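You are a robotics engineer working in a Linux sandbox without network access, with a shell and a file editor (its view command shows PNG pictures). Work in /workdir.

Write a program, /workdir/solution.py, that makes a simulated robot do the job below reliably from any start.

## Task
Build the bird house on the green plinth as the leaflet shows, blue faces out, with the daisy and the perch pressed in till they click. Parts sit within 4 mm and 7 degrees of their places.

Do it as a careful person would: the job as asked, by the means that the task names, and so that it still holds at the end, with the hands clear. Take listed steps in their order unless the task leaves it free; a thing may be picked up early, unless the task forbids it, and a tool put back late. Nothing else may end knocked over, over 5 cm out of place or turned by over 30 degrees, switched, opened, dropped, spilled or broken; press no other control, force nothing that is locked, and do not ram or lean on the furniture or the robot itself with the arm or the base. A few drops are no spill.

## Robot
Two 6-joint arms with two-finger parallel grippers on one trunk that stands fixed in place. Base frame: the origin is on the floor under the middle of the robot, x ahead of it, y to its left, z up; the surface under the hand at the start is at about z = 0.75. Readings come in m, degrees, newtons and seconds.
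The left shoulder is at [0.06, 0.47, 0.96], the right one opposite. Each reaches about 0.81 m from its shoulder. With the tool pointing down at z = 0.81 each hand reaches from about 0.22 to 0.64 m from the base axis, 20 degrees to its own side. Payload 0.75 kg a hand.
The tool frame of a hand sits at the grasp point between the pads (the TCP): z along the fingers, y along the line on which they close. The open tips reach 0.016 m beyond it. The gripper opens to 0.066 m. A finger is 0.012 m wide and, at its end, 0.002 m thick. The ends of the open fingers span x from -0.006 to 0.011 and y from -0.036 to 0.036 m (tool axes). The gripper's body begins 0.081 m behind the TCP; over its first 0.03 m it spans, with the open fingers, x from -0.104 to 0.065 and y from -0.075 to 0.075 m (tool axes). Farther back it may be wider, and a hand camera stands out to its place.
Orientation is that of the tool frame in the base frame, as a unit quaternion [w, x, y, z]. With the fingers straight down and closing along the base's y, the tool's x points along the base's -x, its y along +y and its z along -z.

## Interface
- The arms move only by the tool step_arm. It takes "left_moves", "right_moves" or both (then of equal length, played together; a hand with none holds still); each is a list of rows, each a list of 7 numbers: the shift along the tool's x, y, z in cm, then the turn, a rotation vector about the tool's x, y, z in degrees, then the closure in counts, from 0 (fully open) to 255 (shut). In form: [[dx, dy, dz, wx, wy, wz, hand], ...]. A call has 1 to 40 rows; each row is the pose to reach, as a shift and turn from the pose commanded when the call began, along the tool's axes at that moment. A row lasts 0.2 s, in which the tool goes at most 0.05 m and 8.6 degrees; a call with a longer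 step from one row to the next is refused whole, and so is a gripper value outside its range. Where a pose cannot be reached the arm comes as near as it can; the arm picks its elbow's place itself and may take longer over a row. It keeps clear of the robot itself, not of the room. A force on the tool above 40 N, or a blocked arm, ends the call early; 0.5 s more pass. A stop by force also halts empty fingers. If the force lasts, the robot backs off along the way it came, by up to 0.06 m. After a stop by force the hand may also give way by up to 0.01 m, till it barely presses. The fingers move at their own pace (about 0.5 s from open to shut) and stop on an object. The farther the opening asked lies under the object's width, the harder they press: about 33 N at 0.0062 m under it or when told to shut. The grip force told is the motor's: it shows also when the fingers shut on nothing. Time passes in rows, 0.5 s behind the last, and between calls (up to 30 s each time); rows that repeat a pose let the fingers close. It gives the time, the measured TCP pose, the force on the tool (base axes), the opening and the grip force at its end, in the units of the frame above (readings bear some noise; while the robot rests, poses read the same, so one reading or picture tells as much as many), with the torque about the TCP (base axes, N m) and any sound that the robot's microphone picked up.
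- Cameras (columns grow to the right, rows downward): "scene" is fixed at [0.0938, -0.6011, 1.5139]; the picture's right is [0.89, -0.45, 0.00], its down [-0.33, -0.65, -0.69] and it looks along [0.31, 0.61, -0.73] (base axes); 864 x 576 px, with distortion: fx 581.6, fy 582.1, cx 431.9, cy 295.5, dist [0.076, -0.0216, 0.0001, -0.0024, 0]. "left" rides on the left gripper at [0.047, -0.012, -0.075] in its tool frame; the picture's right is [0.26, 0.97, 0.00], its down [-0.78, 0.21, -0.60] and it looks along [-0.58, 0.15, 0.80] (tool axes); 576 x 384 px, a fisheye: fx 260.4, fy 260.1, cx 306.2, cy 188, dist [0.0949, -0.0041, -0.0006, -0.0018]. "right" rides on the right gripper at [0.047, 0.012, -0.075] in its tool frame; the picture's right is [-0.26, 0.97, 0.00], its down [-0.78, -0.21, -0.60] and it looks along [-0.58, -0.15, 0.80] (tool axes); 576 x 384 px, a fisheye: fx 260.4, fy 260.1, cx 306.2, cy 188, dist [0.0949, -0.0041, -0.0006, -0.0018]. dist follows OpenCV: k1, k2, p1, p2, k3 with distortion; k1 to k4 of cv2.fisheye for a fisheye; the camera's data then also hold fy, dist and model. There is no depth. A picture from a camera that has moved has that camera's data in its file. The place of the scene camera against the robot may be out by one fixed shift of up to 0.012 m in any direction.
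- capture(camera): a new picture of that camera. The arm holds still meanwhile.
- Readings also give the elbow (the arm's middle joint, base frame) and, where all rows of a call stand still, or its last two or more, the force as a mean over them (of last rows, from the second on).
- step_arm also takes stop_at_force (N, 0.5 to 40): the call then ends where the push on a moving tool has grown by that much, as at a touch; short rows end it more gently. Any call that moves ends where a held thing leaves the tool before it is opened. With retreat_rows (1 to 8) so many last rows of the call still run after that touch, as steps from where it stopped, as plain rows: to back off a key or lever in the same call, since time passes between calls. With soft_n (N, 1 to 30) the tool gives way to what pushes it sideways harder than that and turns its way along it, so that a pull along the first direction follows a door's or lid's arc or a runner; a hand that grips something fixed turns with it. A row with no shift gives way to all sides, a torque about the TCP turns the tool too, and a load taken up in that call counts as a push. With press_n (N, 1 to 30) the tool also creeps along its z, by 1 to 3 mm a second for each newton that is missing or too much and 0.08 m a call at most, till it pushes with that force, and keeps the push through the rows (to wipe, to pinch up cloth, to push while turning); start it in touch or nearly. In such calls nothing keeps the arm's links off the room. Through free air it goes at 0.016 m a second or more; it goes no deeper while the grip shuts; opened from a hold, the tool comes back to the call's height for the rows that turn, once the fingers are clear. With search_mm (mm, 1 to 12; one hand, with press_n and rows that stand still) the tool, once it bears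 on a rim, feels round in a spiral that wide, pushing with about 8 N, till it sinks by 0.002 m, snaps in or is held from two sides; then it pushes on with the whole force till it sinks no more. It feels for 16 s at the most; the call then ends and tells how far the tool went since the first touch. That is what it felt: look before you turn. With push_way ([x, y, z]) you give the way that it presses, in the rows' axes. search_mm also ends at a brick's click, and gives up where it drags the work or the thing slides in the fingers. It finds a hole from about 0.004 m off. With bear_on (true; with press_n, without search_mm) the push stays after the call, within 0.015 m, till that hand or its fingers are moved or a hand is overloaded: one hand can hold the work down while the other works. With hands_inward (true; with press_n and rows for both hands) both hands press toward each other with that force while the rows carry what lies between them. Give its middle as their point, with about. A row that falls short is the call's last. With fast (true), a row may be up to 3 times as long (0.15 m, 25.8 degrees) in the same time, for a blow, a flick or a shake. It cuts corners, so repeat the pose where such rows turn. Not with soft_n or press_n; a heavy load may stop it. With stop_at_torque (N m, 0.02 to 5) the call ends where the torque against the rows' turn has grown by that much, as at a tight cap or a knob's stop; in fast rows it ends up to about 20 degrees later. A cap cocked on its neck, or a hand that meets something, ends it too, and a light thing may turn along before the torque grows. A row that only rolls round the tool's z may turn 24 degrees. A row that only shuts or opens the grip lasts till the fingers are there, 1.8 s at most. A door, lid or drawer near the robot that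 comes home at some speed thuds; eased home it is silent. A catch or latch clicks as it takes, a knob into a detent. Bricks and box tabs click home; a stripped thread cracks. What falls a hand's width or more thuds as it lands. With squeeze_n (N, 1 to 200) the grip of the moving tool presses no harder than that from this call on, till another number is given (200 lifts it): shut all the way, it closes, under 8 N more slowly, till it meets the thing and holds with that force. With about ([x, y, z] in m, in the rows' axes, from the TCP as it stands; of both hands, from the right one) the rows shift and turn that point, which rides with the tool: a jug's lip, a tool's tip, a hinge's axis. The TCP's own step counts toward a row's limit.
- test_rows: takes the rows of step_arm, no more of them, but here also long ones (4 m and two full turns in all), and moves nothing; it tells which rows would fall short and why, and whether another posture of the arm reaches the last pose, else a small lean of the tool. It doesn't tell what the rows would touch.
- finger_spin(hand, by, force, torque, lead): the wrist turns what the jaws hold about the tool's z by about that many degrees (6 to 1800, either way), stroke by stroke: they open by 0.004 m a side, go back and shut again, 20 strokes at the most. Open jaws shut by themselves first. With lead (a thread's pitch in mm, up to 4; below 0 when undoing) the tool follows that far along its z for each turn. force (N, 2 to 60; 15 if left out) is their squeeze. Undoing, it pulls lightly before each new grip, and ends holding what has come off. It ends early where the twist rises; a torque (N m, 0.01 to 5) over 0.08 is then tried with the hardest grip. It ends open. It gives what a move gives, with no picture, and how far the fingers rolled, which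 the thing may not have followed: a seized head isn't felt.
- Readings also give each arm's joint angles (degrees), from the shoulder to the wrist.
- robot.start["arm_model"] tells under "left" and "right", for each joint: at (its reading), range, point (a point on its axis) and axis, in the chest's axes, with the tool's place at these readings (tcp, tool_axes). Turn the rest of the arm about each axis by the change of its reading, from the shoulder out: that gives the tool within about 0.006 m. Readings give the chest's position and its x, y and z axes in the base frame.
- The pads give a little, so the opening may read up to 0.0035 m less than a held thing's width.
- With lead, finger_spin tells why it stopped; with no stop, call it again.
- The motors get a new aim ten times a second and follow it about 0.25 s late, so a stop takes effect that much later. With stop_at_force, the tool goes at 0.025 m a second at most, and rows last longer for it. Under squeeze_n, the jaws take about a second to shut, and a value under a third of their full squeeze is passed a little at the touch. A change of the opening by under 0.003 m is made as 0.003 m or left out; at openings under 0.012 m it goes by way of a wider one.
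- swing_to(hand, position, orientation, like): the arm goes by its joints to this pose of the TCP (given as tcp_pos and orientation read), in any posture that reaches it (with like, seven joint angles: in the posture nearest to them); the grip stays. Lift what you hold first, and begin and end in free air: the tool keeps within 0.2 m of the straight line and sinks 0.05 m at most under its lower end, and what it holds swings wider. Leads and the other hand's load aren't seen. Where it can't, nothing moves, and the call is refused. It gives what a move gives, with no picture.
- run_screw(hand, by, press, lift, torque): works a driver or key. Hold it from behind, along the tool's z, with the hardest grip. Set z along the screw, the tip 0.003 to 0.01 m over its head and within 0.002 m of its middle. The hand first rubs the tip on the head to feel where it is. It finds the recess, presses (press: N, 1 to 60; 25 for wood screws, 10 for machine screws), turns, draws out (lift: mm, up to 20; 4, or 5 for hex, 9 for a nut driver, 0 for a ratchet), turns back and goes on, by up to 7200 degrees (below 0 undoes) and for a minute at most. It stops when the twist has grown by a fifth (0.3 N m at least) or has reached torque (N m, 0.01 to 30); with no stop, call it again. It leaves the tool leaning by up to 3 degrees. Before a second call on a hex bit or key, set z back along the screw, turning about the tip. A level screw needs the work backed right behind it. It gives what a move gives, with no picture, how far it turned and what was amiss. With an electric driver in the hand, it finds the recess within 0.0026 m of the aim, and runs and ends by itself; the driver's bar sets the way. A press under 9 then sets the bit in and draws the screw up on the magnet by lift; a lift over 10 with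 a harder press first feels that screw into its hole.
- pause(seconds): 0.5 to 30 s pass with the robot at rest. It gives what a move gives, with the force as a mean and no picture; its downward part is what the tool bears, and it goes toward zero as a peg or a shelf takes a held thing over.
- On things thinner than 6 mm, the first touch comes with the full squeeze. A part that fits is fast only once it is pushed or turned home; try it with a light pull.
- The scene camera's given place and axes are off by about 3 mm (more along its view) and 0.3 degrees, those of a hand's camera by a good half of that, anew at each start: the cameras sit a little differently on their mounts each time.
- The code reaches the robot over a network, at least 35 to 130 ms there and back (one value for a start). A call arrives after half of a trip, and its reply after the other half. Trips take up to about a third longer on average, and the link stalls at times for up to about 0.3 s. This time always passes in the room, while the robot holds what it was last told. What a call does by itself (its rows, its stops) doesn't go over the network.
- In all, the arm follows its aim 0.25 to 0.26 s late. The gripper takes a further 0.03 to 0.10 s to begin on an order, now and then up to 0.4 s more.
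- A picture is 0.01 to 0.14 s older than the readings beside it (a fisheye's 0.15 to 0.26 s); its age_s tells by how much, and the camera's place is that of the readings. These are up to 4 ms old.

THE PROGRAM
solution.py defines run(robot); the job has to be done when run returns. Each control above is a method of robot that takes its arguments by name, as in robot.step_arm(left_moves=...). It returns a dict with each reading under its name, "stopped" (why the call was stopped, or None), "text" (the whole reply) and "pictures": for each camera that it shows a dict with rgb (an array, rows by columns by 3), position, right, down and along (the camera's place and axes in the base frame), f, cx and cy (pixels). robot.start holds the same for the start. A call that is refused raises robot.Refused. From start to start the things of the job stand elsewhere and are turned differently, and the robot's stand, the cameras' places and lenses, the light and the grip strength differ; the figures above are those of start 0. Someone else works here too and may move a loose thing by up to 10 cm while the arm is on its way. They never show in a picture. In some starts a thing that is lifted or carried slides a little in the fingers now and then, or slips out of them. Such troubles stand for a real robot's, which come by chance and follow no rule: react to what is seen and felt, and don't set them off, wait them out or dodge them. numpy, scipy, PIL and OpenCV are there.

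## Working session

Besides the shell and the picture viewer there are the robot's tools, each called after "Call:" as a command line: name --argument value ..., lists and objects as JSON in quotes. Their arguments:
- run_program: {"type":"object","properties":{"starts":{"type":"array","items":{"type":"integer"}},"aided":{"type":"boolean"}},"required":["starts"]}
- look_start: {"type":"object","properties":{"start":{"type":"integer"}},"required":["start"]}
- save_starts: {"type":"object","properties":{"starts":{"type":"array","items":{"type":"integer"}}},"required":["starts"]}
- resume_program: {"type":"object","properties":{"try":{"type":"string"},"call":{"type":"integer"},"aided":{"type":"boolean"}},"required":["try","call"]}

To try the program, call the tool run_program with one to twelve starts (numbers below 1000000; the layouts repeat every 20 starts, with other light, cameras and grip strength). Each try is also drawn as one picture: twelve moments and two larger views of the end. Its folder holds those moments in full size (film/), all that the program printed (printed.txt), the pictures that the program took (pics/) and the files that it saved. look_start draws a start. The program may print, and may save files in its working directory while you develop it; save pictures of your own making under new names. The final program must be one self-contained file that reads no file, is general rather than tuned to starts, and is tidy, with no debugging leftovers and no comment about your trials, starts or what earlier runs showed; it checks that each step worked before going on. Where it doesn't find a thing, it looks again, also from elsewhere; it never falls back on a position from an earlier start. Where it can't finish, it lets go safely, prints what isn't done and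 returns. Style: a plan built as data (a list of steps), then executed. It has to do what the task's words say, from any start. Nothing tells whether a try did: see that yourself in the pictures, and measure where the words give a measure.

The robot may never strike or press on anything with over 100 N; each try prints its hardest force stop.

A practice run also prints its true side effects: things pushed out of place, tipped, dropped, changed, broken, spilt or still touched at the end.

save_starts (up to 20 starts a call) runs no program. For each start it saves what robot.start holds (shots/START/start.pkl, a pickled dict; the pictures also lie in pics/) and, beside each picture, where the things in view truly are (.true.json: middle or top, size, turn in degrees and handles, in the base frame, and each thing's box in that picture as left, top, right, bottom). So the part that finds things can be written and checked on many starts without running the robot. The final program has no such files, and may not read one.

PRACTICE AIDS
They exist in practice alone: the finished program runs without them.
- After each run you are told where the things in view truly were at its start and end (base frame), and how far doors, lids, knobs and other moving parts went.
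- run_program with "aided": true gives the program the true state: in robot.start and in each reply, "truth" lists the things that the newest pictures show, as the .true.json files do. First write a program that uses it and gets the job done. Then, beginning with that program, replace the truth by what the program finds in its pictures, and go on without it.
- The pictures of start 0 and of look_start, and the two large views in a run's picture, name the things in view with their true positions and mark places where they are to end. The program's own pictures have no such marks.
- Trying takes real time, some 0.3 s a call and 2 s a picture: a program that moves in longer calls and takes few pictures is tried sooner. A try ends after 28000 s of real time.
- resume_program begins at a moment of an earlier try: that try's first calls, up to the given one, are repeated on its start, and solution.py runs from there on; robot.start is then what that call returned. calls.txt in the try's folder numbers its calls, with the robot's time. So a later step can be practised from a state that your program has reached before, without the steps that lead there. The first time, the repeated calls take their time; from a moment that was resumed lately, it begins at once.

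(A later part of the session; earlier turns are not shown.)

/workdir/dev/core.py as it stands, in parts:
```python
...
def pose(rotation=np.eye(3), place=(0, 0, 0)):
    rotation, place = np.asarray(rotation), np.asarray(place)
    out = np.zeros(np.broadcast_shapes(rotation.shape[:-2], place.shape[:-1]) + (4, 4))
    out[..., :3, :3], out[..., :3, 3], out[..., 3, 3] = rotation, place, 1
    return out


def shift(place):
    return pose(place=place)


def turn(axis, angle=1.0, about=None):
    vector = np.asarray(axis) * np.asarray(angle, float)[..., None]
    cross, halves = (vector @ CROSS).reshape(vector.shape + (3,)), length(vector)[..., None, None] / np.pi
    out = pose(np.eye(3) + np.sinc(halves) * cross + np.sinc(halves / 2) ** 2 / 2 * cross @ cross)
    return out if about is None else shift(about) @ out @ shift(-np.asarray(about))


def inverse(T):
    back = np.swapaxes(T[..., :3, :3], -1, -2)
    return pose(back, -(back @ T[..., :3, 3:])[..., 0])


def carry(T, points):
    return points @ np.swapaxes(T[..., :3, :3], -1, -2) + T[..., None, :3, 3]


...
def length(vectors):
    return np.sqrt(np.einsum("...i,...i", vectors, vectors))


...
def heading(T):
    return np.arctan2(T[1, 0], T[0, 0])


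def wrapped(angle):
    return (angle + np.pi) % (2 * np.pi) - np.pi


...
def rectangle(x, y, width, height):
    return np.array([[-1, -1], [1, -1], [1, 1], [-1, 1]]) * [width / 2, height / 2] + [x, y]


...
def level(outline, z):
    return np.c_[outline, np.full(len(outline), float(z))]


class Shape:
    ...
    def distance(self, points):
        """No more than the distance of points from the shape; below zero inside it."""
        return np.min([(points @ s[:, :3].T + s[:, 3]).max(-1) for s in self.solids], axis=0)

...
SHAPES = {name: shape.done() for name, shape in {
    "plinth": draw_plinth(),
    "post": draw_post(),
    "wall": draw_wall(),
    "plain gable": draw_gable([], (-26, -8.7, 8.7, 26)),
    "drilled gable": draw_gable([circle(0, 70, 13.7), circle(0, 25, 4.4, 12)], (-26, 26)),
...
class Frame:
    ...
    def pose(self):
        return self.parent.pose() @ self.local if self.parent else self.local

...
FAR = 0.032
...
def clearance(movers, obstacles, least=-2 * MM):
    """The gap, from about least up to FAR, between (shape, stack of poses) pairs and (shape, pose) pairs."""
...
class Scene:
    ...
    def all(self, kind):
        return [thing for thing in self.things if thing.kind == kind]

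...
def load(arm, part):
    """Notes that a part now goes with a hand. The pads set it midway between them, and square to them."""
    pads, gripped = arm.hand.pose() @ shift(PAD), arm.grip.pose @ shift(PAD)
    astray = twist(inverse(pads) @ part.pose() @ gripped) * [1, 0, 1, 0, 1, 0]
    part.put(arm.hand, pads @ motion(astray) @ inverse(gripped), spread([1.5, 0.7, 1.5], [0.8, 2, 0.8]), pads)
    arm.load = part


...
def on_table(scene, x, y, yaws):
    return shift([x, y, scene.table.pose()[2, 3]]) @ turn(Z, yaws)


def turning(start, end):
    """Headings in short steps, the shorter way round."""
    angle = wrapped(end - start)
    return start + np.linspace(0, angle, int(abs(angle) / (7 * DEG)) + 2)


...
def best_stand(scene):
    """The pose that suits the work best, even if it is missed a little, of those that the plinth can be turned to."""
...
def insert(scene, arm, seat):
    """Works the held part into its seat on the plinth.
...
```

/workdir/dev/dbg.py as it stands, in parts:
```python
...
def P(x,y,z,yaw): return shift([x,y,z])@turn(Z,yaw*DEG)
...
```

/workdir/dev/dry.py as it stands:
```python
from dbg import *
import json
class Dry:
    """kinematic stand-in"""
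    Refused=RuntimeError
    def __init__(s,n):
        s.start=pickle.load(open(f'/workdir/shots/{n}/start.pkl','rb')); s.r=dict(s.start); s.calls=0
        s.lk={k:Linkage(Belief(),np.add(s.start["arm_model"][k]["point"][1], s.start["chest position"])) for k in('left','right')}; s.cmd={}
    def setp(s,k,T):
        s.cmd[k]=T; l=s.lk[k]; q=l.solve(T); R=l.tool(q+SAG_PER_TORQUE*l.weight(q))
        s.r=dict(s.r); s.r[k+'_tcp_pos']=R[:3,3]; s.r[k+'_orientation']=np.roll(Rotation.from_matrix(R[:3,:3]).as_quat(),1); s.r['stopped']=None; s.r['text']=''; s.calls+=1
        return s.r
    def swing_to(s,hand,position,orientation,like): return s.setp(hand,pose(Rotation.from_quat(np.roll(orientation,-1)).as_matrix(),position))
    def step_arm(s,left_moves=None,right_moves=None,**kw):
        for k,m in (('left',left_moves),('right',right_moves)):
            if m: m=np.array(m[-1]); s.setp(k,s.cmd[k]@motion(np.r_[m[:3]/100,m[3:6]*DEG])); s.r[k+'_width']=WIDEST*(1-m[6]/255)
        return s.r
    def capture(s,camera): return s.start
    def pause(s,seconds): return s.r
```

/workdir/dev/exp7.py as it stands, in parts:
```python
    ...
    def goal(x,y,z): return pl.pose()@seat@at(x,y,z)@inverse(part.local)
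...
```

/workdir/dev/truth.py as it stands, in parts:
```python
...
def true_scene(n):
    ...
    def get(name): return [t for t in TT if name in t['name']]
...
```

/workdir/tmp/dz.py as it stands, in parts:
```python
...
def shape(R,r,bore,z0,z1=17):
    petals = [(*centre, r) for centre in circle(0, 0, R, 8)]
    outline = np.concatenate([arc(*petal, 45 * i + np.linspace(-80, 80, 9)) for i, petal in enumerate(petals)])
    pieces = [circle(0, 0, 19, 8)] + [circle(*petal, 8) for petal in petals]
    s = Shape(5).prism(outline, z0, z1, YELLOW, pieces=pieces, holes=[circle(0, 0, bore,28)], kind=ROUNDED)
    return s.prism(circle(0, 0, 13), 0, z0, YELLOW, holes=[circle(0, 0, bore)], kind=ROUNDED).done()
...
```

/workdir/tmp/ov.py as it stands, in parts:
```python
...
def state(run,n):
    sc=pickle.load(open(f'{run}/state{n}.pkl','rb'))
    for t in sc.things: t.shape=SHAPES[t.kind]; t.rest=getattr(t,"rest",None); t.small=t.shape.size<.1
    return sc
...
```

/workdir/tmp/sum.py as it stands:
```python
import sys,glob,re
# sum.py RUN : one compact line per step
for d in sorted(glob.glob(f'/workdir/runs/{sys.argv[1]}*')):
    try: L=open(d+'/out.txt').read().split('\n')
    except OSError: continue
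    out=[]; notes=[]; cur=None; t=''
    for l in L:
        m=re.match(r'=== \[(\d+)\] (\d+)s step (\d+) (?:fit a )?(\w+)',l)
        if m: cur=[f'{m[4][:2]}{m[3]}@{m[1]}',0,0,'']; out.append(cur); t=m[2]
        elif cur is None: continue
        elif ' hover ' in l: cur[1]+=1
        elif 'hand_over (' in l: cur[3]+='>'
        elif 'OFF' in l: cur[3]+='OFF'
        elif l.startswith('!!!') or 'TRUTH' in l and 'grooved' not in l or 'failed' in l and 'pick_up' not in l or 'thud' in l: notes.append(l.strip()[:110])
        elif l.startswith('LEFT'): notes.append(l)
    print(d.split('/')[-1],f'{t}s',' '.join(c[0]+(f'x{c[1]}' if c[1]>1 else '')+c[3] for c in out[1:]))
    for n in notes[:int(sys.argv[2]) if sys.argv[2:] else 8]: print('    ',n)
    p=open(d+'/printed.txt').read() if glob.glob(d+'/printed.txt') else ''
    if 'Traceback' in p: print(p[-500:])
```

Call:
run_program --starts '[161,163,166,169,173,178]' --aided true

```text
start 161: the program ran to its end; ended at 1705 s after 948 calls; force stops 0; side effects: none; picture: runs/057_start161/film.png
truly, at the start (base frame, m): bird house plinth middle [0.43, -0.088, 0.763], turned 176.0 degrees; grooved post middle [0.363, 0.161, 0.82], turned -96.0 degrees; grooved post middle [0.443, 0.153, 0.82], turned -6.0 degrees; grooved post middle [0.357, 0.097, 0.82], turned -96.0 degrees; grooved post middle [0.436, 0.088, 0.82], turned 174.0 degrees; side wall middle [0.344, 0.284, 0.81], turned -96.0 degrees; side wall middle [0.391, 0.279, 0.81], turned -96.0 degrees; drilled gable middle [0.443, 0.274, 0.841], turned -96.0 degrees; plain gable middle [0.488, 0.269, 0.841], turned -96.0 degrees; picket fence middle [0.415, -0.485, 0.792], turned -91.0 degrees; picket fence middle [0.468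, -0.486, 0.792], turned -91.0 degrees; pitched roof middle [0.446, -0.292, 0.809], turned 175.0 degrees; daisy ring middle [0.316, -0.4, 0.767], turned 177.0 degrees; perch peg middle [0.371, -0.448, 0.767], turned -98.0 degrees; parts board middle [0.412, -0.385, 0.761], turned -91.0 degrees; leaflet middle [0.651, -0.335, 0.883], turned -91.0 degrees
truly, at the end (base frame, m): bird house plinth middle [0.349, -0.075, 0.763], turned -8.0 degrees; grooved post middle [0.309, -0.004, 0.813], turned -98.0 degrees; grooved post middle [0.295, -0.103, 0.813], turned -7.0 degrees; grooved post middle [0.408, -0.017, 0.813], turned 172.0 degrees; grooved post middle [0.394, -0.117, 0.813], turned 82.0 degrees; drilled gable middle [0.345, -0.11, 0.854], turned -8.0 degrees; plain gable middle [0.359, -0.01, 0.854], turned 172.0 degrees; picket fence middle [0.395, -0.153, 0.785], turned 172.0 degrees; picket fence middle [0.284, -0.138, 0.785], turned -8.0 degrees; pitched roof middle [0.352, -0.06, 0.908], turned 172.0 degrees; daisy ring middle [0.344, -0.116, 0.847], turned 64.0 degrees; perch peg middle [0.342, -0.132, 0.802], turned -9.0 degrees; parts board middle [0.412, -0.385, 0.761], turned -91.0 degrees; gel swatch tile middle [0.39, -0.6, 0.751], turned -90.0 degrees; thirty second key middle [0.557, -0.659, 0.849], slid to -0.0 (shut 0.0, open 0.002); art brush middle [0.29, -0.69, 0.755], turned -90.0 degrees
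truly, parts that move: thirty second key slides from 0 (shut) to 2 (open) mm: -0 at the start, -0 to -0 on the way, -0 at the end; sixty second key slides from 0 (shut) to 2 (open) mm: -0 at the start, -0 to -0 on the way, -0 at the end
left []

start 163: the program ran to its end; ended at 1570 s after 819 calls; force stops 0; side effects: none; picture: runs/057_start163/film.png
truly, at the start (base frame, m): bird house plinth middle [0.495, 0.05, 0.763], turned -90.0 degrees; grooved post middle [0.418, 0.276, 0.82], turned -87.0 degrees; grooved post middle [0.497, 0.281, 0.82], turned 3.0 degrees; grooved post middle [0.421, 0.211, 0.82], turned -87.0 degrees; grooved post middle [0.501, 0.216, 0.82], turned -177.0 degrees; side wall middle [0.378, 0.394, 0.81], turned -87.0 degrees; side wall middle [0.426, 0.397, 0.81], turned -87.0 degrees; drilled gable middle [0.478, 0.4, 0.841], turned -87.0 degrees; plain gable middle [0.523, 0.402, 0.841], turned -87.0 degrees; picket fence middle [0.482, -0.338, 0.792], turned -91.0 degrees; picket fence middle [0.535, -0.339, 0.792], turned -91.0 degrees; pitched roof middle [0.434, -0.167, 0.809], turned -106.0 degrees; daisy ring middle [0.439, -0.306, 0.767], turned 177.0 degrees; perch peg middle [0.451, -0.359, 0.767], turned 3.0 degrees; parts board middle [0.479, -0.238, 0.761], turned -91.0 degrees; medium paper leaf middle [0.605, 0.65, 0.752], its own corners [[0.597, 0.686, 0.751], [0.585, 0.641, 0.758], [0.618, 0.622, 0.753], [0.626, 0.657, 0.758]], 100% lying open
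truly, at the end (base frame, m): bird house plinth middle [0.402, 0.049, 0.763], turned -21.0 degrees; grooved post middle [0.378, 0.128, 0.814], turned -111.0 degrees; grooved post middle [0.343, 0.034, 0.813], turned -21.0 degrees; grooved post middle [0.472, 0.092, 0.813], turned 159.0 degrees; grooved post middle [0.436, -0.002, 0.813], turned 69.0 degrees; side wall middle [0.36, 0.082, 0.823], turned -111.0 degrees; drilled gable middle [0.389, 0.016, 0.854], turned -22.0 degrees; plain gable middle [0.425, 0.11, 0.854], turned 159.0 degrees; picket fence middle [0.428, -0.038, 0.785], turned -21.0 degrees; picket fence middle [0.324, 0.003, 0.785], turned -21.0 degrees; pitched roof middle [0.406, 0.062, 0.908], turned -21.0 degrees; perch peg middle [0.38, -0.004, 0.802], turned -22.0 degrees; art brush middle [0.34, -0.54, 0.755], turned -90.0 degrees; gel swatch tile middle [0.44, -0.45, 0.751], turned -90.0 degrees; gel swatch tile middle [0.44, -0.54, 0.751], turned -90.0 degrees; parts board middle [0.455, 0.319, 0.765], turned -87.0 degrees
truly, parts that move: thirty second key slides from 0 (shut) to 2 (open) mm: -0 at the start, -0 to -0 on the way, -0 at the end; sixty second key slides from 0 (shut) to 2 (open) mm: -0 at the start, -0 to -0 on the way, -0 at the end
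left []

start 166: the program ran to its end; ended at 1742 s after 903 calls; force stops 0; side effects: none; picture: runs/057_start166/film.png
truly, at the start (base frame, m): bird house plinth middle [0.489, -0.01, 0.763], turned -87.0 degrees; grooved post middle [0.419, 0.231, 0.82], turned -95.0 degrees; grooved post middle [0.498, 0.223, 0.82], turned -5.0 degrees; grooved post middle [0.412, 0.166, 0.82], turned -95.0 degrees; grooved post middle [0.492, 0.159, 0.82], turned 175.0 degrees; side wall middle [0.398, 0.354, 0.81], turned -95.0 degrees; side wall middle [0.445, 0.349, 0.81], turned -95.0 degrees; drilled gable middle [0.497, 0.344, 0.841], turned -95.0 degrees; plain gable middle [0.542, 0.34, 0.841], turned -95.0 degrees; picket fence middle [0.468, -0.433, 0.792], turned -94.0 degrees; picket fence middle [0.52, -0.436, 0.792], turned -94.0 degrees; pitched roof middle [0.492, -0.274, 0.809], turned -94.0 degrees; daisy ring middle [0.398, -0.381, 0.767], turned -94.0 degrees; perch peg middle [0.36, -0.298, 0.763], turned -147.0 degrees; parts board middle [0.462, 0.267, 0.765], turned -95.0 degrees; parts board middle [0.469, -0.333, 0.761], turned -94.0 degrees
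truly, at the end (base frame, m): bird house plinth middle [0.404, -0.018, 0.763], turned -24.0 degrees; grooved post middle [0.386, 0.062, 0.813], turned -114.0 degrees; grooved post middle [0.436, -0.071, 0.813], turned 66.0 degrees; grooved post middle [0.345, -0.03, 0.813], turned -24.0 degrees; grooved post middle [0.477, 0.021, 0.813], turned 156.0 degrees; side wall middle [0.365, 0.017, 0.823], turned -114.0 degrees; drilled gable middle [0.39, -0.05, 0.854], turned -24.0 degrees; plain gable middle [0.431, 0.041, 0.854], turned 156.0 degrees; picket fence middle [0.426, -0.106, 0.785], turned 156.0 degrees; picket fence middle [0.325, -0.06, 0.785], turned -24.0 degrees; pitched roof middle [0.411, -0.004, 0.908], turned -24.0 degrees; daisy ring middle [0.387, -0.056, 0.847], turned 137.0 degrees; perch peg middle [0.38, -0.071, 0.802], turned -59.0 degrees; gel swatch tile middle [0.44, -0.55, 0.751], turned -90.0 degrees; art brush middle [0.34, -0.64, 0.755], turned -90.0 degrees; parts board middle [0.469, -0.333, 0.761], turned -94.0 degrees
truly, parts that move: thirty second key slides from 0 (shut) to 2 (open) mm: -0 at the start, -0 to -0 on the way, -0 at the end; sixty second key slides from 0 (shut) to 2 (open) mm: -0 at the start, -0 to -0 on the way, -0 at the end
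left []

start 169: the program ran to its end; ended at 1556 s after 825 calls; force stops 0; side effects: none; picture: runs/057_start169/film.png
truly, at the start (base frame, m): bird house plinth middle [0.423, 0.058, 0.763], turned -88.0 degrees; grooved post middle [0.35, 0.297, 0.82], turned -93.0 degrees; grooved post middle [0.43, 0.293, 0.82], turned -3.0 degrees; grooved post middle [0.347, 0.232, 0.82], turned -93.0 degrees; grooved post middle [0.427, 0.228, 0.82], turned 177.0 degrees; side wall middle [0.323, 0.419, 0.81], turned -93.0 degrees; side wall middle [0.371, 0.416, 0.81], turned -93.0 degrees; drilled gable middle [0.423, 0.414, 0.841], turned -93.0 degrees; plain gable middle [0.468, 0.412, 0.841], turned -93.0 degrees; picket fence middle [0.434, -0.322, 0.792], turned -91.0 degrees; picket fence middle [0.486, -0.323, 0.792], turned -91.0 degrees; pitched roof middle [0.451, -0.162, 0.809], turned -91.0 degrees; daisy ring middle [0.361, -0.273, 0.767], turned -91.0 degrees; perch peg middle [0.383, -0.318, 0.767], turned 27.0 degrees; parts board middle [0.43, -0.222, 0.761], turned -91.0 degrees; leaflet middle [0.654, -0.183, 0.883], turned -90.0 degrees
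truly, at the end (base frame, m): bird house plinth middle [0.37, 0.059, 0.763], turned -18.0 degrees; grooved post middle [0.407, 0.01, 0.813], turned 72.0 degrees; grooved post middle [0.437, 0.106, 0.813], turned 163.0 degrees; grooved post middle [0.311, 0.04, 0.813], turned -17.0 degrees; grooved post middle [0.342, 0.136, 0.813], turned -107.0 degrees; drilled gable middle [0.358, 0.025, 0.854], turned -18.0 degrees; plain gable middle [0.388, 0.121, 0.854], turned 162.0 degrees; picket fence middle [0.402, -0.026, 0.785], turned 162.0 degrees; picket fence middle [0.295, 0.008, 0.785], turned -17.0 degrees; pitched roof middle [0.374, 0.074, 0.909], turned -17.0 degrees; daisy ring middle [0.356, 0.019, 0.847], turned 162.0 degrees; perch peg middle [0.351, 0.004, 0.801], turned -21.0 degrees; art brush middle [0.29, -0.54, 0.755], turned -90.0 degrees; gel swatch tile middle [0.39, -0.45, 0.751], turned -90.0 degrees; gel swatch tile middle [0.39, -0.54, 0.751], turned -90.0 degrees; parts board middle [0.392, 0.335, 0.765], turned -93.0 degrees
truly, parts that move: thirty second key slides from 0 (shut) to 2 (open) mm: -0 at the start, -0 to -0 on the way, -0 at the end; sixty second key slides from 0 (shut) to 2 (open) mm: -0 at the start, -0 to -0 on the way, -0 at the end
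left []

start 173: the program ran to its end; ended at 1694 s after 889 calls; force stops 0; side effects: none; picture: runs/057_start173/film.png
truly, at the start (base frame, m): bird house plinth middle [0.329, 0.1, 0.763], turned 174.0 degrees; grooved post middle [0.321, 0.373, 0.82], turned -84.0 degrees; grooved post middle [0.401, 0.382, 0.82], turned 6.0 degrees; grooved post middle [0.328, 0.308, 0.82], turned -84.0 degrees; grooved post middle [0.408, 0.317, 0.82], turned -174.0 degrees; side wall middle [0.276, 0.489, 0.81], turned -84.0 degrees; side wall middle [0.323, 0.494, 0.81], turned -84.0 degrees; drilled gable middle [0.375, 0.5, 0.841], turned -84.0 degrees; plain gable middle [0.42, 0.505, 0.841], turned -84.0 degrees; picket fence middle [0.361, -0.277, 0.792], turned -86.0 degrees; picket fence middle [0.414, -0.273, 0.792], turned -86.0 degrees; pitched roof middle [0.366, -0.116, 0.809], turned -86.0 degrees; daisy ring middle [0.305, -0.251, 0.767], turned -121.0 degrees; perch peg middle [0.374, -0.22, 0.767], turned 10.0 degrees; parts board middle [0.35, -0.177, 0.761], turned -86.0 degrees; leaflet middle [0.584, -0.134, 0.883], turned -88.0 degrees
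truly, at the end (base frame, m): bird house plinth middle [0.373, 0.136, 0.763], turned -17.0 degrees; grooved post middle [0.411, 0.088, 0.813], turned 73.0 degrees; grooved post middle [0.439, 0.184, 0.813], turned 163.0 degrees; grooved post middle [0.315, 0.117, 0.814], turned -16.0 degrees; grooved post middle [0.343, 0.213, 0.813], turned -107.0 degrees; drilled gable middle [0.362, 0.102, 0.854], turned -17.0 degrees; plain gable middle [0.391, 0.198, 0.854], turned 163.0 degrees; picket fence middle [0.406, 0.052, 0.785], turned 163.0 degrees; picket fence middle [0.299, 0.084, 0.785], turned -17.0 degrees; pitched roof middle [0.376, 0.15, 0.908], turned -17.0 degrees; daisy ring middle [0.36, 0.096, 0.847], turned 163.0 degrees; perch peg middle [0.355, 0.081, 0.802], turned 165.0 degrees; thirty second key middle [0.507, -0.459, 0.849], slid to -0.0 (shut 0.0, open 0.002); parts board middle [0.356, 0.417, 0.765], turned -84.0 degrees; sixty second key middle [0.507, -0.489, 0.849], slid to -0.0 (shut 0.0, open 0.002); gel swatch tile middle [0.34, -0.49, 0.751], turned -90.0 degrees
truly, parts that move: thirty second key slides from 0 (shut) to 2 (open) mm: -0 at the start, -0 to -0 on the way, -0 at the end; sixty second key slides from 0 (shut) to 2 (open) mm: -0 at the start, -0 to -0 on the way, -0 at the end
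left []

start 178: the program ran to its end; ended at 1813 s after 962 calls; force stops 0; side effects: none; picture: runs/057_start178/film.png
truly, at the start (base frame, m): bird house plinth middle [0.348, -0.109, 0.763], turned 88.0 degrees; grooved post middle [0.395, 0.134, 0.82], turned -76.0 degrees; grooved post middle [0.473, 0.153, 0.82], turned 14.0 degrees; grooved post middle [0.411, 0.071, 0.82], turned -76.0 degrees; grooved post middle [0.488, 0.09, 0.82], turned -166.0 degrees; side wall middle [0.335, 0.243, 0.81], turned -76.0 degrees; side wall middle [0.382, 0.255, 0.81], turned -76.0 degrees; drilled gable middle [0.432, 0.267, 0.841], turned -76.0 degrees; plain gable middle [0.476, 0.278, 0.841], turned -76.0 degrees; picket fence middle [0.402, -0.486, 0.792], turned -92.0 degrees; picket fence middle [0.455, -0.488, 0.792], turned -92.0 degrees; pitched roof middle [0.422, -0.327, 0.809], turned -92.0 degrees; daisy ring middle [0.331, -0.436, 0.767], turned -92.0 degrees; perch peg middle [0.331, -0.504, 0.79], turned -92.0 degrees; parts board middle [0.425, 0.183, 0.765], turned -76.0 degrees; parts board middle [0.4, -0.386, 0.761], turned -92.0 degrees
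truly, at the end (base frame, m): bird house plinth middle [0.368, -0.106, 0.763], turned -24.0 degrees; grooved post middle [0.349, -0.026, 0.813], turned -114.0 degrees; grooved post middle [0.4, -0.158, 0.813], turned 66.0 degrees; grooved post middle [0.308, -0.118, 0.813], turned -23.0 degrees; grooved post middle [0.44, -0.067, 0.813], turned 156.0 degrees; side wall middle [0.329, -0.071, 0.823], turned -114.0 degrees; drilled gable middle [0.354, -0.138, 0.854], turned -24.0 degrees; plain gable middle [0.395, -0.046, 0.854], turned 156.0 degrees; picket fence middle [0.39, -0.194, 0.785], turned 156.0 degrees; picket fence middle [0.288, -0.148, 0.785], turned -24.0 degrees; pitched roof middle [0.375, -0.092, 0.908], turned -24.0 degrees; daisy ring middle [0.351, -0.144, 0.847], turned 155.0 degrees; perch peg middle [0.345, -0.158, 0.802], turned -25.0 degrees; parts board middle [0.4, -0.386, 0.761], turned -92.0 degrees; gel swatch tile middle [0.39, -0.6, 0.751], turned -90.0 degrees; art brush middle [0.29, -0.69, 0.755], turned -90.0 degrees
truly, parts that move: thirty second key slides from 0 (shut) to 2 (open) mm: -0 at the start, -0 to -0 on the way, -0 at the end; sixty second key slides from 0 (shut) to 2 (open) mm: -0 at the start, -0 to -0 on the way, -0 at the end
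left []
```

```bash
cd /workdir && python tmp/sum.py 057 | cut -c1-220 | head -70; for s in 161 163 166 169 173 178; do echo == $s; grep -c . runs/057_start$s/out.txt; grep "!!!\|hunt\|check_hold\|is_there\|thud" runs/057_start$s/out.txt | cut -c1-160; done
```

```text
057_start161 1438s tu1@85 po2@170 po3@212 po4@255 po5@302 wa6@352 wa7@405 pl8@466 dr9@529 pe10@582x6 da11@731x2 fe12@804 fe13@852 ro14@901
     LEFT []
057_start163 1347s tu1@85 po2@134 po3@185 po4@227 po5@271 wa6@315 wa7@369 pl8@420 dr9@470 pe10@526x2 da11@607x2 fe12@680 fe13@727 ro14@772
     [118] TRUTH pitched roof [ 451. -186.  809.] -116.0 0
     [119] TRUTH pitched roof [ 458. -190.  809.] -120.0 0
     LEFT []
057_start166 1428s tu1@143 po2@187 po3@230 po4@277 po5@323 wa6@366 wa7@415x2> pl8@502 dr9@558 pe10@613x2 da11@692x2 fe12@769 fe13@813 ro14@855
     LEFT []
057_start169 1280s tu1@87 po2@127 po3@171 po4@215 po5@261 wa6@302 wa7@351 pl8@402 dr9@455 pe10@509x2>> da11@617x2 fe12@688 fe13@734 ro14@777
     LEFT []
057_start173 1412s tu1@88 po2@146 po3@189 po4@232 po5@279 wa6@327 wa7@380 pl8@433 dr9@486 pe10@544x3>> da11@680x2 fe12@754 fe13@798 ro14@839
     LEFT []
057_start178 1489s tu1@112 po2@201 po3@244x2 po4@303x2 po5@360> wa6@421 wa7@472> pl8@554 dr9@611 pe10@664x2 da11@746x2 fe12@820 fe13@868 ro14@917
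     [142] TRUTH parts board [461. 195. 765.] -64.0 0
     LEFT []
== 161
437
  [486] 838s check_hold (7s) [ -0.58  -0.24 -13.62]mm [-0.13  0.39 -0.18]deg
== 163
404
  [185] 486s is_there (12s) roof True
== 166
433
== 169
407
== 173
420
== 178
462
  [166] 484s is_there (16s) left board False
  [166] 484s hunt left board [464. 195. 764.]
  [172] 492s hunt (8s) [463. 195. 764.]
```

```bash
cd /workdir && . tmp/g.sh; cat tmp/g.sh; h 057_start178 112 201 | cut -c1-200 | head -40; sed -n 112,150p runs/057_start178/calls.txt | tr '\n' ';'; echo; h 057_start163 85 134 | cut -c1-200 | head
```

```text
g () { python3 - "$@" <<'P'
import sys,re
f,a,b=sys.argv[1:4]; n=0
for l in open(f'/workdir/runs/{f}/out.txt'):
    m=re.search(r'\[(\d+)\]',l); n=int(m[1]) if m else n
    if int(a)<=n<=int(b) and ' pic' not in l and 'way_from' not in l: print(re.sub(r' +',' ',l.rstrip()).replace('[ ','[')[:140])
P
}
h () 
{ 
    awk -v a=$2 -v b=$3 '{ if (match($0,/\[[0-9]+\]/)) n=substr($0,RSTART+1,RLENGTH-2)+0; if (n>=a && n<=b) print }' runs/$1/out.txt | grep -v " pic \|   seen\|   hover\|   enter\|   rock\|   push_home\|   F " | sed 's/  */ /g;s/\[ /[/g' | cut -c1-130
}
 plinth [350.3 -109. 761.7] yaw 87.7 z-axis [0. 0. 1.]
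 roof [424.4 -327.1 808. ] yaw 88.2 z-axis [-0. 0. 1.]
 left board [427.3 183.3 763.9] yaw -76.2 z-axis [0. -0. 1.]
 post [398.2 134.9 818.8] yaw -76.8 z-axis [0. 0. 1.]
 post [475.5 153.8 819.1] yaw 13.4 z-axis [0. 0. 1.]
 post [413.6 71.6 818.9] yaw -76.7 z-axis [0. 0. 1.]
 post [491.4 90.7 818.9] yaw -166.8 z-axis [0. 0. 1.]
 wall [338.3 243.8 808.9] yaw -76.2 z-axis [0. -0. 1.]
 wall [384.9 255.2 808.9] yaw -76.2 z-axis [0. -0. 1.]
 drilled gable [431.6 266.7 839.4] yaw -76.2 z-axis [0. -0. 1.]
 plain gable [478.2 278.1 839.4] yaw -76.2 z-axis [0. -0. 1.]
 right board [402.5 -386.9 759.9] yaw -91.7 z-axis [0. -0. 1.]
 fence [404.7 -487. 792.2] yaw -91.8 z-axis [-0.01 0. 1. ]
 fence [457.7 -488.5 792.3] yaw -91.6 z-axis [-0. 0. 1.]
 leaflet [642.2 -337.8 880. ] yaw -90.4 z-axis [0. 0. 1.]
 lamp [600.4 -674.8 797.9] yaw -89.2 z-axis [0. 0. 1.]
 daisy [332.9 -436.7 766.2] yaw 43.3 z-axis [-0. -0.01 1. ]
 perch [332.8 -505.8 789.2] yaw -177.8 z-axis [-0. 0.03 1. ]
=== [112] 385s step 1 turn the plinth cpu 105
 [112] 422s best_stand (37s) [0.38 -0.11] -26
 [112] 422s stroke (0s) right 0deg@[-78. -34. 27.]w34 [0.35 -0.11] 88 -> [0.38 -0.11] -26
 [138] TRUTH grooved post [421. 144. 820.] -70.0 0
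 [138] TRUTH grooved post [495. 172. 820.] 20.0 0
 [138] TRUTH grooved post [443. 83. 820.] -70.0 0
 [138] TRUTH grooved post [517. 110. 820.] -160.0 0
 [139] TRUTH grooved post [430. 143. 820.] -68.0 0
 [139] TRUTH grooved post [504. 173. 820.] 22.0 0
 [139] TRUTH grooved post [455. 83. 820.] -68.0 0
 [139] TRUTH grooved post [528. 113. 820.] -158.0 0
 [140] TRUTH grooved post [439. 142. 820.] -65.0 0
 [140] TRUTH grooved post [512. 175. 820.] 25.0 0
 [140] TRUTH grooved post [466. 83. 820.] -66.0 0
 [140] TRUTH grooved post [539. 116. 820.] -155.0 0
 [142] TRUTH parts board [461. 195. 765.] -64.0 0
 [166] 484s is_there (16s) left board False
 [166] 484s hunt left board [464. 195. 764.]
[172] search left board 2s [(22.5, 2, [463.0, 195.0, 763.0])]
 [172] 492s hunt (8s) [463. 195. 764.]
 [172] 493s stroke (0s) right 0deg@[78. -34. 27.]w34 [0.38 -0.1 ] -19 -> [0.38 -0.11] -26
=== [201] 518s step 2 fit a post to the plinth cpu 152
112 279.7 s capture;113 311.3 s step_arm;114 313.9 s step_arm;115 317.4 s step_arm;116 320.6 s step_arm;117 322.2 s pause;118 322.3 s capture;119 324.4 s step_arm;120 326.1 s pause;121 326.2 s capture;122 328.2 s step_arm;123 329.8 s step_arm;124 331.0 s step_arm;125 332.2 s step_arm;126 333.4 s step_arm;127 334.6 s step_arm;128 335.9 s step_arm;129 337.1 s step_arm;130 338.3 s step_arm;131 339.5 s step_arm;132 340.7 s step_arm;133 341.9 s step_arm;134 343.1 s step_arm;135 344.3 s step_arm;136 345.5 s step_arm;137 346.8 s step_arm;138 348.0 s step_arm;139 349.2 s step_arm;140 350.4 s step_arm;141 351.6 s step_arm;142 352.8 s step_arm;143 354.0 s step_arm;144 355.2 s step_arm;145 356.3 s step_arm;146 358.1 s step_arm;147 360.3 s step_arm;148 361.9 s pause;149 362.0 s capture;150 364.7 s step_arm;
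 plinth [491.6 50.2 761.3] yaw -90.0 z-axis [0. -0. 1.]
 roof [430.4 -167.2 807.9] yaw 73.8 z-axis [0. -0. 1.]
 left board [452.1 319.2 763.5] yaw -86.7 z-axis [0. -0. 1.]
 post [414.5 276.1 818.3] yaw -86.5 z-axis [0. -0.01 1. ]
 post [494.5 281.7 818.8] yaw 3.2 z-axis [0. 0. 1.]
 post [418.3 211.8 818.9] yaw -86.9 z-axis [-0. -0. 1.]
 post [498.1 216.6 818.8] yaw -176.1 z-axis [0. 0. 1.]
 wall [375.6 394.9 808.5] yaw -86.7 z-axis [0. -0. 1.]
 wall [423.5 397.7 808.5] yaw -86.7 z-axis [0. -0. 1.]
 drilled gable [471.4 400.5 839. ] yaw -86.7 z-axis [0. -0. 1.]
```

```bash
cd /workdir && cat > tmp/bm.py <<'E'
import glob,re,sys,pickle,numpy as np
sys.path.insert(0,'dev')
rows={}
for d in sorted(glob.glob('runs/0[3-9]*_start*')):
    if int(d[5:8])<39: continue
    try: f=open(d+'/log.pkl','rb')
    except: continue
    seen={}
    n=0
    while True:
        try: name,kw,r=pickle.load(f)
        except Exception: break
        n+=1
        for t in r.get('truth') or []:
            if 'centre' in t and t['name'] in('parts board','leaflet'):
                c=np.array(t['centre']); k=t['name'][:1]+('L' if c[1]>0.05 else 'R')
                seen.setdefault(k,[]).append((n,c,t.get('yaw_deg',t.get('yaw',0))))
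    s=int(d.split('start')[1])
    if n>200 and seen:
        out=[]
        for k,v in sorted(seen.items()):
            dist=[np.linalg.norm(c-v[0][1]) for _,c,_ in v]
            if max(dist)>0.002: out.append(f'{k} {dist[-1]*1e3:.0f}mm@{v[int(np.argmax(np.array(dist)>0.002))][0]}')
        rows.setdefault(s%20,[]).append(f'{d[5:8]}/{s}:'+(','.join(out) or '-'))
for k in sorted(rows): print(k,' '.join(rows[k]))
E
python tmp/bm.py; cat dev/truth.py | head -40
```

```text
0 039/20:- 048/60:- 049/80:lR 5mm@614
1 039/41:- 049/61:- 051/81:- 053/121:- 057/161:-
2 039/22:pL 8mm@1072 048/62:-
3 039/23:- 048/63:pR 2mm@120 051/83:pR 2mm@120 055/143:- 057/163:pR 3mm@119
4 039/24:pL 2mm@917 048/64:- 053/124:-
5 041/5:- 049/65:- 055/145:lR 21mm@782
6 042/26:- 050/66:- 055/146:lR 5mm@794 057/166:-
7 041/7:- 050/67:- 051/87:lR 7mm@707,pR 1mm@716 055/147:lR 14mm@887
8 042/28:pL 18mm@685 049/68:lR 7mm@160 053/128:-
9 041/9:- 050/69:- 051/89:pR 2mm@781 057/169:-
10 042/30:pL 2mm@652 044/30:- 045/30:- 047/30:- 050/70:pL 27mm@141
11 042/31:- 049/71:-
12 042/32:- 050/72:-
13 042/33:pL 2mm@1065,pR 2mm@634 046/53:- 050/73:pL 2mm@159 057/173:lR 2mm@163
14 046/54:pL 6mm@613 055/154:lR 28mm@834
15 046/55:lR 18mm@102 048/75:lR 3mm@114,pL 14mm@124 049/95:lR 12mm@109,pL 10mm@105 053/135:lR 7mm@115,pL 8mm@112
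16 046/56:-
17 039/37:- 048/77:lR 3mm@871,pR 2mm@515 051/97:pR 2mm@773
18 046/58:pL 5mm@130,pR 4mm@107 057/178:pL 38mm@143
19 046/59:lR 2mm@911 051/99:- 053/139:lR 14mm@196
from dbg import *
import json
from dry import Dry
def things_of(n):
    T={}
    for cam in ('scene','left','right'):
        for t in json.load(open(f'/workdir/shots/{n}/pics/000_{cam}.true.json'))['things']: T[(t['name'],tuple(t['centre']))]=t
    return list(T.values())
def true_scene(n):
    sc=Scene(Dry(n)); sc.unseen=[]; TT=things_of(n); s=spread(.3,.2)
    def get(name): return [t for t in TT if name in t['name']]
    def add(k,par,T): t=sc.add(k); t.put(par,T,s); return t
    def flat(t,z=.75): return P(*t['centre'][:2],z,t['yaw'])
    add('plinth',sc.table,flat(get('plinth')[0]))
    w=sorted(get('side wall'),key=lambda t:t['centre'][0])[0]
    bl=add('left board',sc.table,flat(w)@inverse(at(*PANEL_RACK[0],0)))
    br=add('right board',sc.table,flat([t for t in get('parts board') if t['centre'][1]<0][0]))
    for xy,yaw in zip(POST_RACK,(0,90,0,-90)): add('post',bl,bl.pose()@at(*xy,13,yaw))
    for xy,k in zip(PANEL_RACK,PANELS): add(k,bl,bl.pose()@at(*xy,13))
    for xy in FENCE_RACK: add('fence',br,br.pose()@at(*xy,13))
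    add('roof',sc.table,flat(get('roof')[0],.759))
    d=get('daisy')[0]; add('daisy',sc.table,flat(d,.759))
    p=get('perch')[0]
    add('perch',sc.table,P(*p['centre'],p['yaw']+180)@turn(X,p['tilt']*DEG)@shift([0,0,-.0245]))
    c=br.pose()[:3,3]
    lf=get('lealeaf') or [t for t in TT if 'leaflet' in t['name'] and 'yaw' in t and t['centre'][2]>.85]
    add('leaflet',sc.table,P(*(np.array(lf[0]['centre'][:2]) if lf else c[:2]+[.225,.045]),.75,-90)@shift([0,.004,0]))
    add('lamp',sc.table,P(c[0]+.157,c[1]-.28,.75,-90))
    for a in sc.arms:
        T=a.linkage.tool(a.holding(PARKED)); a.command=T; a.note(sc.robot.setp(a.name,T))
    return sc
```

```bash
cd /workdir && cat > tmp/pt.py <<'E'
import sys,pickle,glob,re; sys.path.insert(0,'dev')
from dbg import *
def states(run): return sorted(int(re.findall(r'state(\d+)',f)[0]) for f in glob.glob(run+'/state*.pkl'))
def one(run,verbose=True):
    S=states(run); a,b=S[1],S[2]
    sc=pickle.load(open(f'{run}/state{a}.pkl','rb'))
    for t in sc.things: t.shape=SHAPES[t.kind]
    pl=sc.all('plinth')[0]; L=load(run)
    t0=[t for n,kw,r in L[:a+1] for t in r.get('truth') or [] if t['name'].endswith('plinth')][0]
    off=np.array(t0['centre'][:2])-pl.pose()[:2,3]
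    last=None
    for n in range(a,b):
        t=[t for t in L[n][2].get('truth') or [] if t['name'].endswith('plinth')]
        if not t: continue
        t=t[0]; T=P(*(np.array(t['centre'][:2])-off),sc.table.pose()[2,3]+.004,t['yaw'])
        if last is not None and np.allclose(T,last): continue
        last=T
        g={th.kind:clearance([(pl.shape,T[None])],[(th.shape,th.pose())],-FAR)[0]*1e3 for th in sc.things if th is not pl}
        print(n,(T[:2,3]*1e3).round(),t['yaw'],{k:round(float(v)) for k,v in g.items() if v<12},L[n][2]['right_ft_force'],L[n][2]['left_ft_force'])
one('runs/'+sys.argv[1])
E
python tmp/pt.py 057_start178; python tmp/pt.py 050_start70; grep "best_stand\|stroke" runs/050_start70/out.txt
```

```text
  [86] 305s best_stand (11s) [0.37 0.05] -15
  [86] 306s stroke (0s) left 0deg@[-78. -34.  27.]w34 [0.41 0.04] -85 -> [0.37 0.05] -15Traceback (most recent call last):
  File "/workdir/tmp/pt.py", line 20, in <module>
    one('runs/'+sys.argv[1])
    ~~~^^^^^^^^^^^^^^^^^^^^^
  File "/workdir/tmp/pt.py", line 19, in one
    print(n,(T[:2,3]*1e3).round(),t['yaw'],{k:round(float(v)) for k,v in g.items() if v<12},L[n][2]['right_ft_force'],L[n][2]['left_ft_force'])
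                                                                                            ~~~~~~~^^^^^^^^^^^^^^^^^^
KeyError: 'right_ft_force'
Traceback (most recent call last):
  File "/workdir/tmp/pt.py", line 20, in <module>
    one('runs/'+sys.argv[1])
    ~~~^^^^^^^^^^^^^^^^^^^^^
  File "/workdir/tmp/pt.py", line 19, in one
    print(n,(T[:2,3]*1e3).round(),t['yaw'],{k:round(float(v)) for k,v in g.items() if v<12},L[n][2]['right_ft_force'],L[n][2]['left_ft_force'])
                                                                                            ~~~~~~~^^^^^^^^^^^^^^^^^^
KeyError: 'right_ft_force'
```

```bash
cd /workdir && sed -i "s/,L\[n\]\[2\]\['right_ft_force'\],L\[n\]\[2\]\['left_ft_force'\])/,L[n][2].get('right_ft_force'),L[n][2].get('left_ft_force'))/" tmp/pt.py; python tmp/pt.py 057_start178; python tmp/pt.py 050_start70; grep "TRUTH.*board" runs/050_start70/out.txt
```

```text
112 [ 350. -109.] 88.0 {} None None
124 [ 352. -108.] 89.0 {} [-8.1, -5.3, 2.8] [0.0, -0.4, -0.7]
125 [ 359. -107.] 89.0 {} [-9.6, -4.7, 5.0] [0.7, -0.2, -1.1]
126 [ 368. -108.] 89.0 {} [-8.9, -3.8, 5.1] [0.5, 0.4, -0.7]
127 [ 370. -109.] 89.0 {} [-8.9, -4.3, 4.6] [0.0, 0.0, 0.0]
128 [ 376. -112.] 83.0 {} [6.6, 4.8, -3.7] [0.8, 0.5, -0.2]
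129 [ 376. -112.] 76.0 {'right board': 10} [5.7, 5.3, -3.9] [-0.5, 0.3, -0.2]
130 [ 374. -110.] 70.0 {'left board': 11, 'right board': 6} [5.3, 5.4, -3.3] [0.8, 0.1, 0.3]
131 [ 371. -107.] 64.0 {'roof': 11, 'left board': 4, 'right board': 4} [5.0, 6.3, -4.6] [0.6, -0.1, -0.4]
132 [ 371. -108.] 57.0 {'roof': 8, 'left board': 0, 'right board': -1} [5.1, 4.6, -4.7] [-0.2, -0.2, 0.2]
133 [ 365. -108.] 54.0 {'roof': 7, 'left board': -1, 'right board': -2} [4.3, 3.5, -3.3] [1.0, 0.0, -0.5]
134 [ 361. -107.] 51.0 {'roof': 7, 'left board': -1, 'right board': -2} [3.6, 2.1, -2.6] [0.6, 0.3, 0.8]
135 [ 358. -104.] 46.0 {'roof': 9, 'left board': -7, 'right board': 1} [3.8, 1.5, -1.0] [-0.6, 0.4, 0.1]
136 [ 358. -100.] 39.0 {'left board': -7, 'right board': 6} [-2.2, -4.0, 7.5] [0.1, -0.5, 0.1]
137 [357. -98.] 36.0 {'left board': -7, 'right board': 9} [-5.8, -8.4, 6.0] [-0.2, 0.5, 0.8]
138 [356. -95.] 30.0 {'left board': -7} [-5.7, -7.5, 1.9] [-0.5, -0.1, -0.8]
139 [359. -94.] 23.0 {'left board': 1} [-4.7, -5.7, 6.7] [1.1, 0.4, 0.2]
140 [362. -92.] 17.0 {'left board': 8} [-5.9, -6.0, 5.5] [0.8, 0.4, 0.0]
141 [371. -99.] 3.0 {} [-2.3, -3.2, 1.0] [0.3, 0.4, 0.9]
142 [ 373. -100.] -5.0 {} [-3.6, -7.9, 3.0] [0.3, 0.6, -0.2]
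143 [375. -99.] -12.0 {} [-3.7, -7.0, 2.3] [0.9, 0.3, 0.4]
144 [ 374. -100.] -19.0 {} [-3.6, -6.9, 2.5] [0.0, 0.5, 0.4]
187 [ 373. -105.] -19.0 {} [7.5, 7.6, -3.5] [0.1, 0.1, -0.4]
188 [ 373. -106.] -19.0 {} [4.7, 5.6, -3.4] [0.7, 0.1, -0.4]
189 [ 373. -111.] -24.0 {'right board': 7} [6.6, 6.4, -3.9] [0.9, -0.3, 0.5]
86 [405.  38.] -85.0 {} None None
96 [399.  42.] -85.0 {} [-0.2, -0.5, -0.7] [7.4, -7.6, -1.9]
97 [391.  45.] -84.0 {} [0.0, 0.2, 0.0] [7.6, -7.9, -2.3]
98 [382.  47.] -84.0 {} [0.0, -0.5, 0.0] [6.9, -6.7, -3.5]
99 [371.  49.] -84.0 {} [-1.2, -0.5, -0.2] [7.4, -7.9, -2.8]
100 [371.  50.] -84.0 {} [-1.0, -0.5, -0.3] [7.2, -8.2, -2.5]
101 [365.  45.] -79.0 {} [0.2, 0.3, 0.7] [5.0, -6.5, -3.1]
102 [363.  44.] -73.0 {'right board': 10} [-0.1, 0.0, -0.8] [3.0, -6.0, -3.1]
103 [367.  49.] -66.0 {'right board': 9} [-0.4, -0.5, 0.5] [-4.0, 6.6, 1.7]
104 [365.  47.] -60.0 {'right board': 4} [0.2, 0.0, 1.1] [-3.7, 5.8, 1.1]
105 [365.  46.] -53.0 {'left board': 11, 'right board': 0} [0.3, 0.5, -0.6] [-3.9, 6.1, 1.5]
106 [369.  49.] -45.0 {'left board': 6, 'right board': 3} [-0.1, -0.4, -0.2] [-3.9, 8.6, 3.4]
107 [367.  47.] -39.0 {'left board': 8, 'right board': 3} [0.2, -0.5, 0.0] [-4.5, 6.8, 2.8]
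108 [370.  48.] -32.0 {'left board': 9, 'right board': 7} [-0.2, 0.4, -0.5] [-2.7, 6.6, 1.8]
109 [370.  49.] -25.0 {'left board': 11} [0.0, 0.4, 0.4] [-2.1, 7.0, 1.4]
110 [367.  45.] -19.0 {} [-0.4, -0.1, -0.3] [-3.0, 7.4, 1.1]
  [257] TRUTH parts board [426. 336. 765.] -78.0 0
```

```bash
cd /workdir && ls shots | tr '\n' ' '; cat > tmp/tr.py <<'E'
import sys,time; sys.path.insert(0,'dev')
from truth import *
from scipy.sparse import diags
from scipy.sparse.csgraph import dijkstra
CELL=0.002
def gaps_map(scene, plinth, yaws):
    offsets=np.arange(-150,151)*CELL
    places=plinth.pose()[:3,3]+np.stack(np.meshgrid(offsets,offsets,[0.004,0.022],indexing='ij'),-1)
    free=np.min([t.shape.distance(carry(inverse(t.pose()),places)).min(-1) for t in scene.things if t.known and t.parent is scene.table and t is not plinth],axis=0)
    out=[]
    for T in turn(Z,yaws):
        rim=carry(T,level(rectangle(0,0,190,170),0))[:,1::-1]*MM/CELL+66
        k=cv2.polylines(np.zeros((133,133),np.uint8),[np.int32(np.rint(rim))],True,1)
        out.append(cv2.erode(np.float32(free),k)[66:-66:2,66:-66:2])
    return offsets[66:-66:2],np.array(out)
def track(scene,plinth,goal):
    start=plinth.pose(); ang=wrapped(heading(goal)-heading(start))
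    yaws=heading(start)+np.linspace(0,ang,int(abs(ang)/(3.5*DEG))+2)
    off,gaps=gaps_map(scene,plinth,yaws)
    xs=start[0,3]+off; ys=start[1,3]+off
    costs=0.03+np.exp(-gaps/0.005)+0.3*np.exp((0.33-xs[:,None])/0.01)+0.3*np.exp((xs[:,None]-0.5)/0.02)
    steps=np.array([*product((0,1,-1),repeat=3)][1:]); n=costs.size
    graph=diags(length(steps*1.),steps@(np.array(costs.strides)//costs.itemsize),(n,n))@diags(costs.ravel())
    a=np.ravel_multi_index((0,len(off)//2,len(off)//2),costs.shape)
    b=np.ravel_multi_index((len(yaws)-1,abs(xs-goal[0,3]).argmin(),abs(ys-goal[1,3]).argmin()),costs.shape)
    before=dijkstra(graph,indices=b,return_predecessors=True)[1]
    path=[a]
    while path[-1]!=b: path.append(before[path[-1]])
    k,i,j=np.unravel_index(path,costs.shape)
    return np.c_[xs[i],ys[j],yaws[k]],gaps[k,i,j]
for n in map(int,sys.argv[1:]):
    try: sc=true_scene(n)
    except Exception as e: print(n,'no scene',repr(e)); continue
    pl=sc.all('plinth')[0]; goal=best_stand(sc); t=time.time()
    tr,g=track(sc,pl,goal); dt=time.time()-t
    around=[(t.shape,t.pose()) for t in sc.things if t is not pl]
    old=clearance([(pl.shape,shift(4*MM*Z)@on_table(sc,*goal[:2,3],turning(heading(pl.pose()),heading(goal))))],around,-FAR)
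    new=clearance([(pl.shape,np.array([shift(4*MM*Z)@on_table(sc,*p) for p in tr]))],around,-FAR)
    w=g.argmin()
    print(n,'start',(pl.pose()[:2,3]*1e3).round(),round(heading(pl.pose())/DEG),'goal',(goal[:2,3]*1e3).round(),round(heading(goal)/DEG),f'old {old.min()*1e3:.1f} end {old[-1]*1e3:.1f} new {new.min()*1e3:.1f} ({g.min()*1e3:.1f}) at',(tr[w]*[1e3,1e3,57.3]).round(),'len',len(tr),'x',(tr[:,0].min()*1e3).round(),(tr[:,0].max()*1e3).round(),f'{dt:.1f}s',flush=True)
E
export OMP_NUM_THREADS=1; (python tmp/tr.py 0 1 2 3 4 5 6 7 8 9 > tmp/o1.txt 2>&1 &) ; python tmp/tr.py 10 11 12 13 14 15 16 17 18 19 > tmp/o2.txt 2>&1; sleep 8; cat tmp/o1.txt tmp/o2.txt
```

```text
0 1 10 11 12 13 14 15 16 17 18 19 2 3 4 5 6 7 8 9 0 start [429.  44.] -77 goal [367.  47.] -16 old -0.1 end 20.0 new 1.1 (4.1) at [417.  52. -46.] len 30 x 369.0 429.0 1.1s
1 start [430. -88.] 176 goal [350. -83.] -8 old 2.6 end 32.0 new 3.5 (6.9) at [358. -80. 238.] len 59 x 350.0 430.0 1.8s
2 start [402.  54.] 110 goal [367.  54.] -15 old 8.4 end 29.2 new 12.3 (15.0) at [402.  58.  51.] len 37 x 366.0 402.0 1.4s
3 start [495.  50.] -90 goal [407.  39.] -19 old -4.9 end 9.7 new 0.7 (8.1) at [347.  26. -56.] len 64 x 343.0 495.0 1.1s
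4 start [ 395. -100.] -90 goal [ 368. -100.] -25 old -2.2 end 10.2 new -1.9 (0.5) at [ 371. -100.  -52.] len 22 x 367.0 395.0 1.0s
5 start [406.  62.] -96 goal [367.  62.] -15 old 16.8 end 32.0 new 15.6 (18.1) at [378.  62. -45.] len 25 x 366.0 406.0 1.2s
6 start [489. -10.] -87 goal [406. -27.] -8 old 18.7 end 32.0 new 12.0 (15.1) at [489. -10. -87.] len 32 x 405.0 489.0 1.1s
7 start [442.  62.] -88 goal [364.  67.] -14 old 8.5 end 30.5 new 8.7 (11.2) at [398.  70. -45.] len 30 x 366.0 442.0 1.1s
8 start [377.   2.] -93 goal [383.  23.] -19 old -3.4 end 20.9 new 5.6 (7.9) at [365.  18. -52.] len 24 x 365.0 385.0 1.2s
10 start [404.  37.] -85 goal [366.  48.] -15 old 2.4 end 19.1 new 4.4 (6.7) at [404.  53. -43.] len 28 x 368.0 404.0 1.0s
11 start [393.  -9.] -12 goal [366.   6.] -18 old 24.7 end 24.7 new 19.9 (24.0) at [393.  -9. -12.] len 8 x 365.0 393.0 0.8s
12 start [437.  18.] -92 goal [374.  15.] -18 old -0.1 end 13.0 new 2.3 (4.8) at [397.  14. -52.] len 31 x 373.0 437.0 1.0s
13 start [329. 100.] 174 goal [373. 137.] -13 old -0.4 end 15.8 new 9.7 (13.3) at [349. 120. 205.] len 54 x 329.0 373.0 1.9s
14 start [392. -37.] -94 goal [370. -29.] 9 old -2.5 end 9.6 new 5.3 (8.0) at [356. -37. -53.] len 34 x 356.0 392.0 1.3s
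15 start [395.  50.] -90 goal [373.  81.] -16 old -7.2 end -7.2 new -7.2 (-4.0) at [375.  70. -16.] len 36 x 347.0 395.0 1.1s
16 start [372. -53.] 9 goal [396. -38.] -23 old -3.6 end 9.6 new 8.1 (11.0) at [396. -37. -23.] len 11 x 372.0 396.0 0.8s
17 start [316. -23.] -91 goal [353.   2.] -17 old 6.0 end 16.3 new 5.3 (8.0) at [352.   1. -51.] len 30 x 316.0 352.0 1.1s
18 start [ 348. -109.] 88 goal [ 392. -109.] -27 old -5.7 end 4.2 new 0.1 (3.5) at [ 420. -105.   46.] len 52 x 348.0 428.0 1.6s
19 start [367. 108.] -94 goal [414. 143.] -16 old -6.5 end 2.8 new 1.7 (4.5) at [415. 144. -16.] len 27 x 367.0 415.0 1.4s
```

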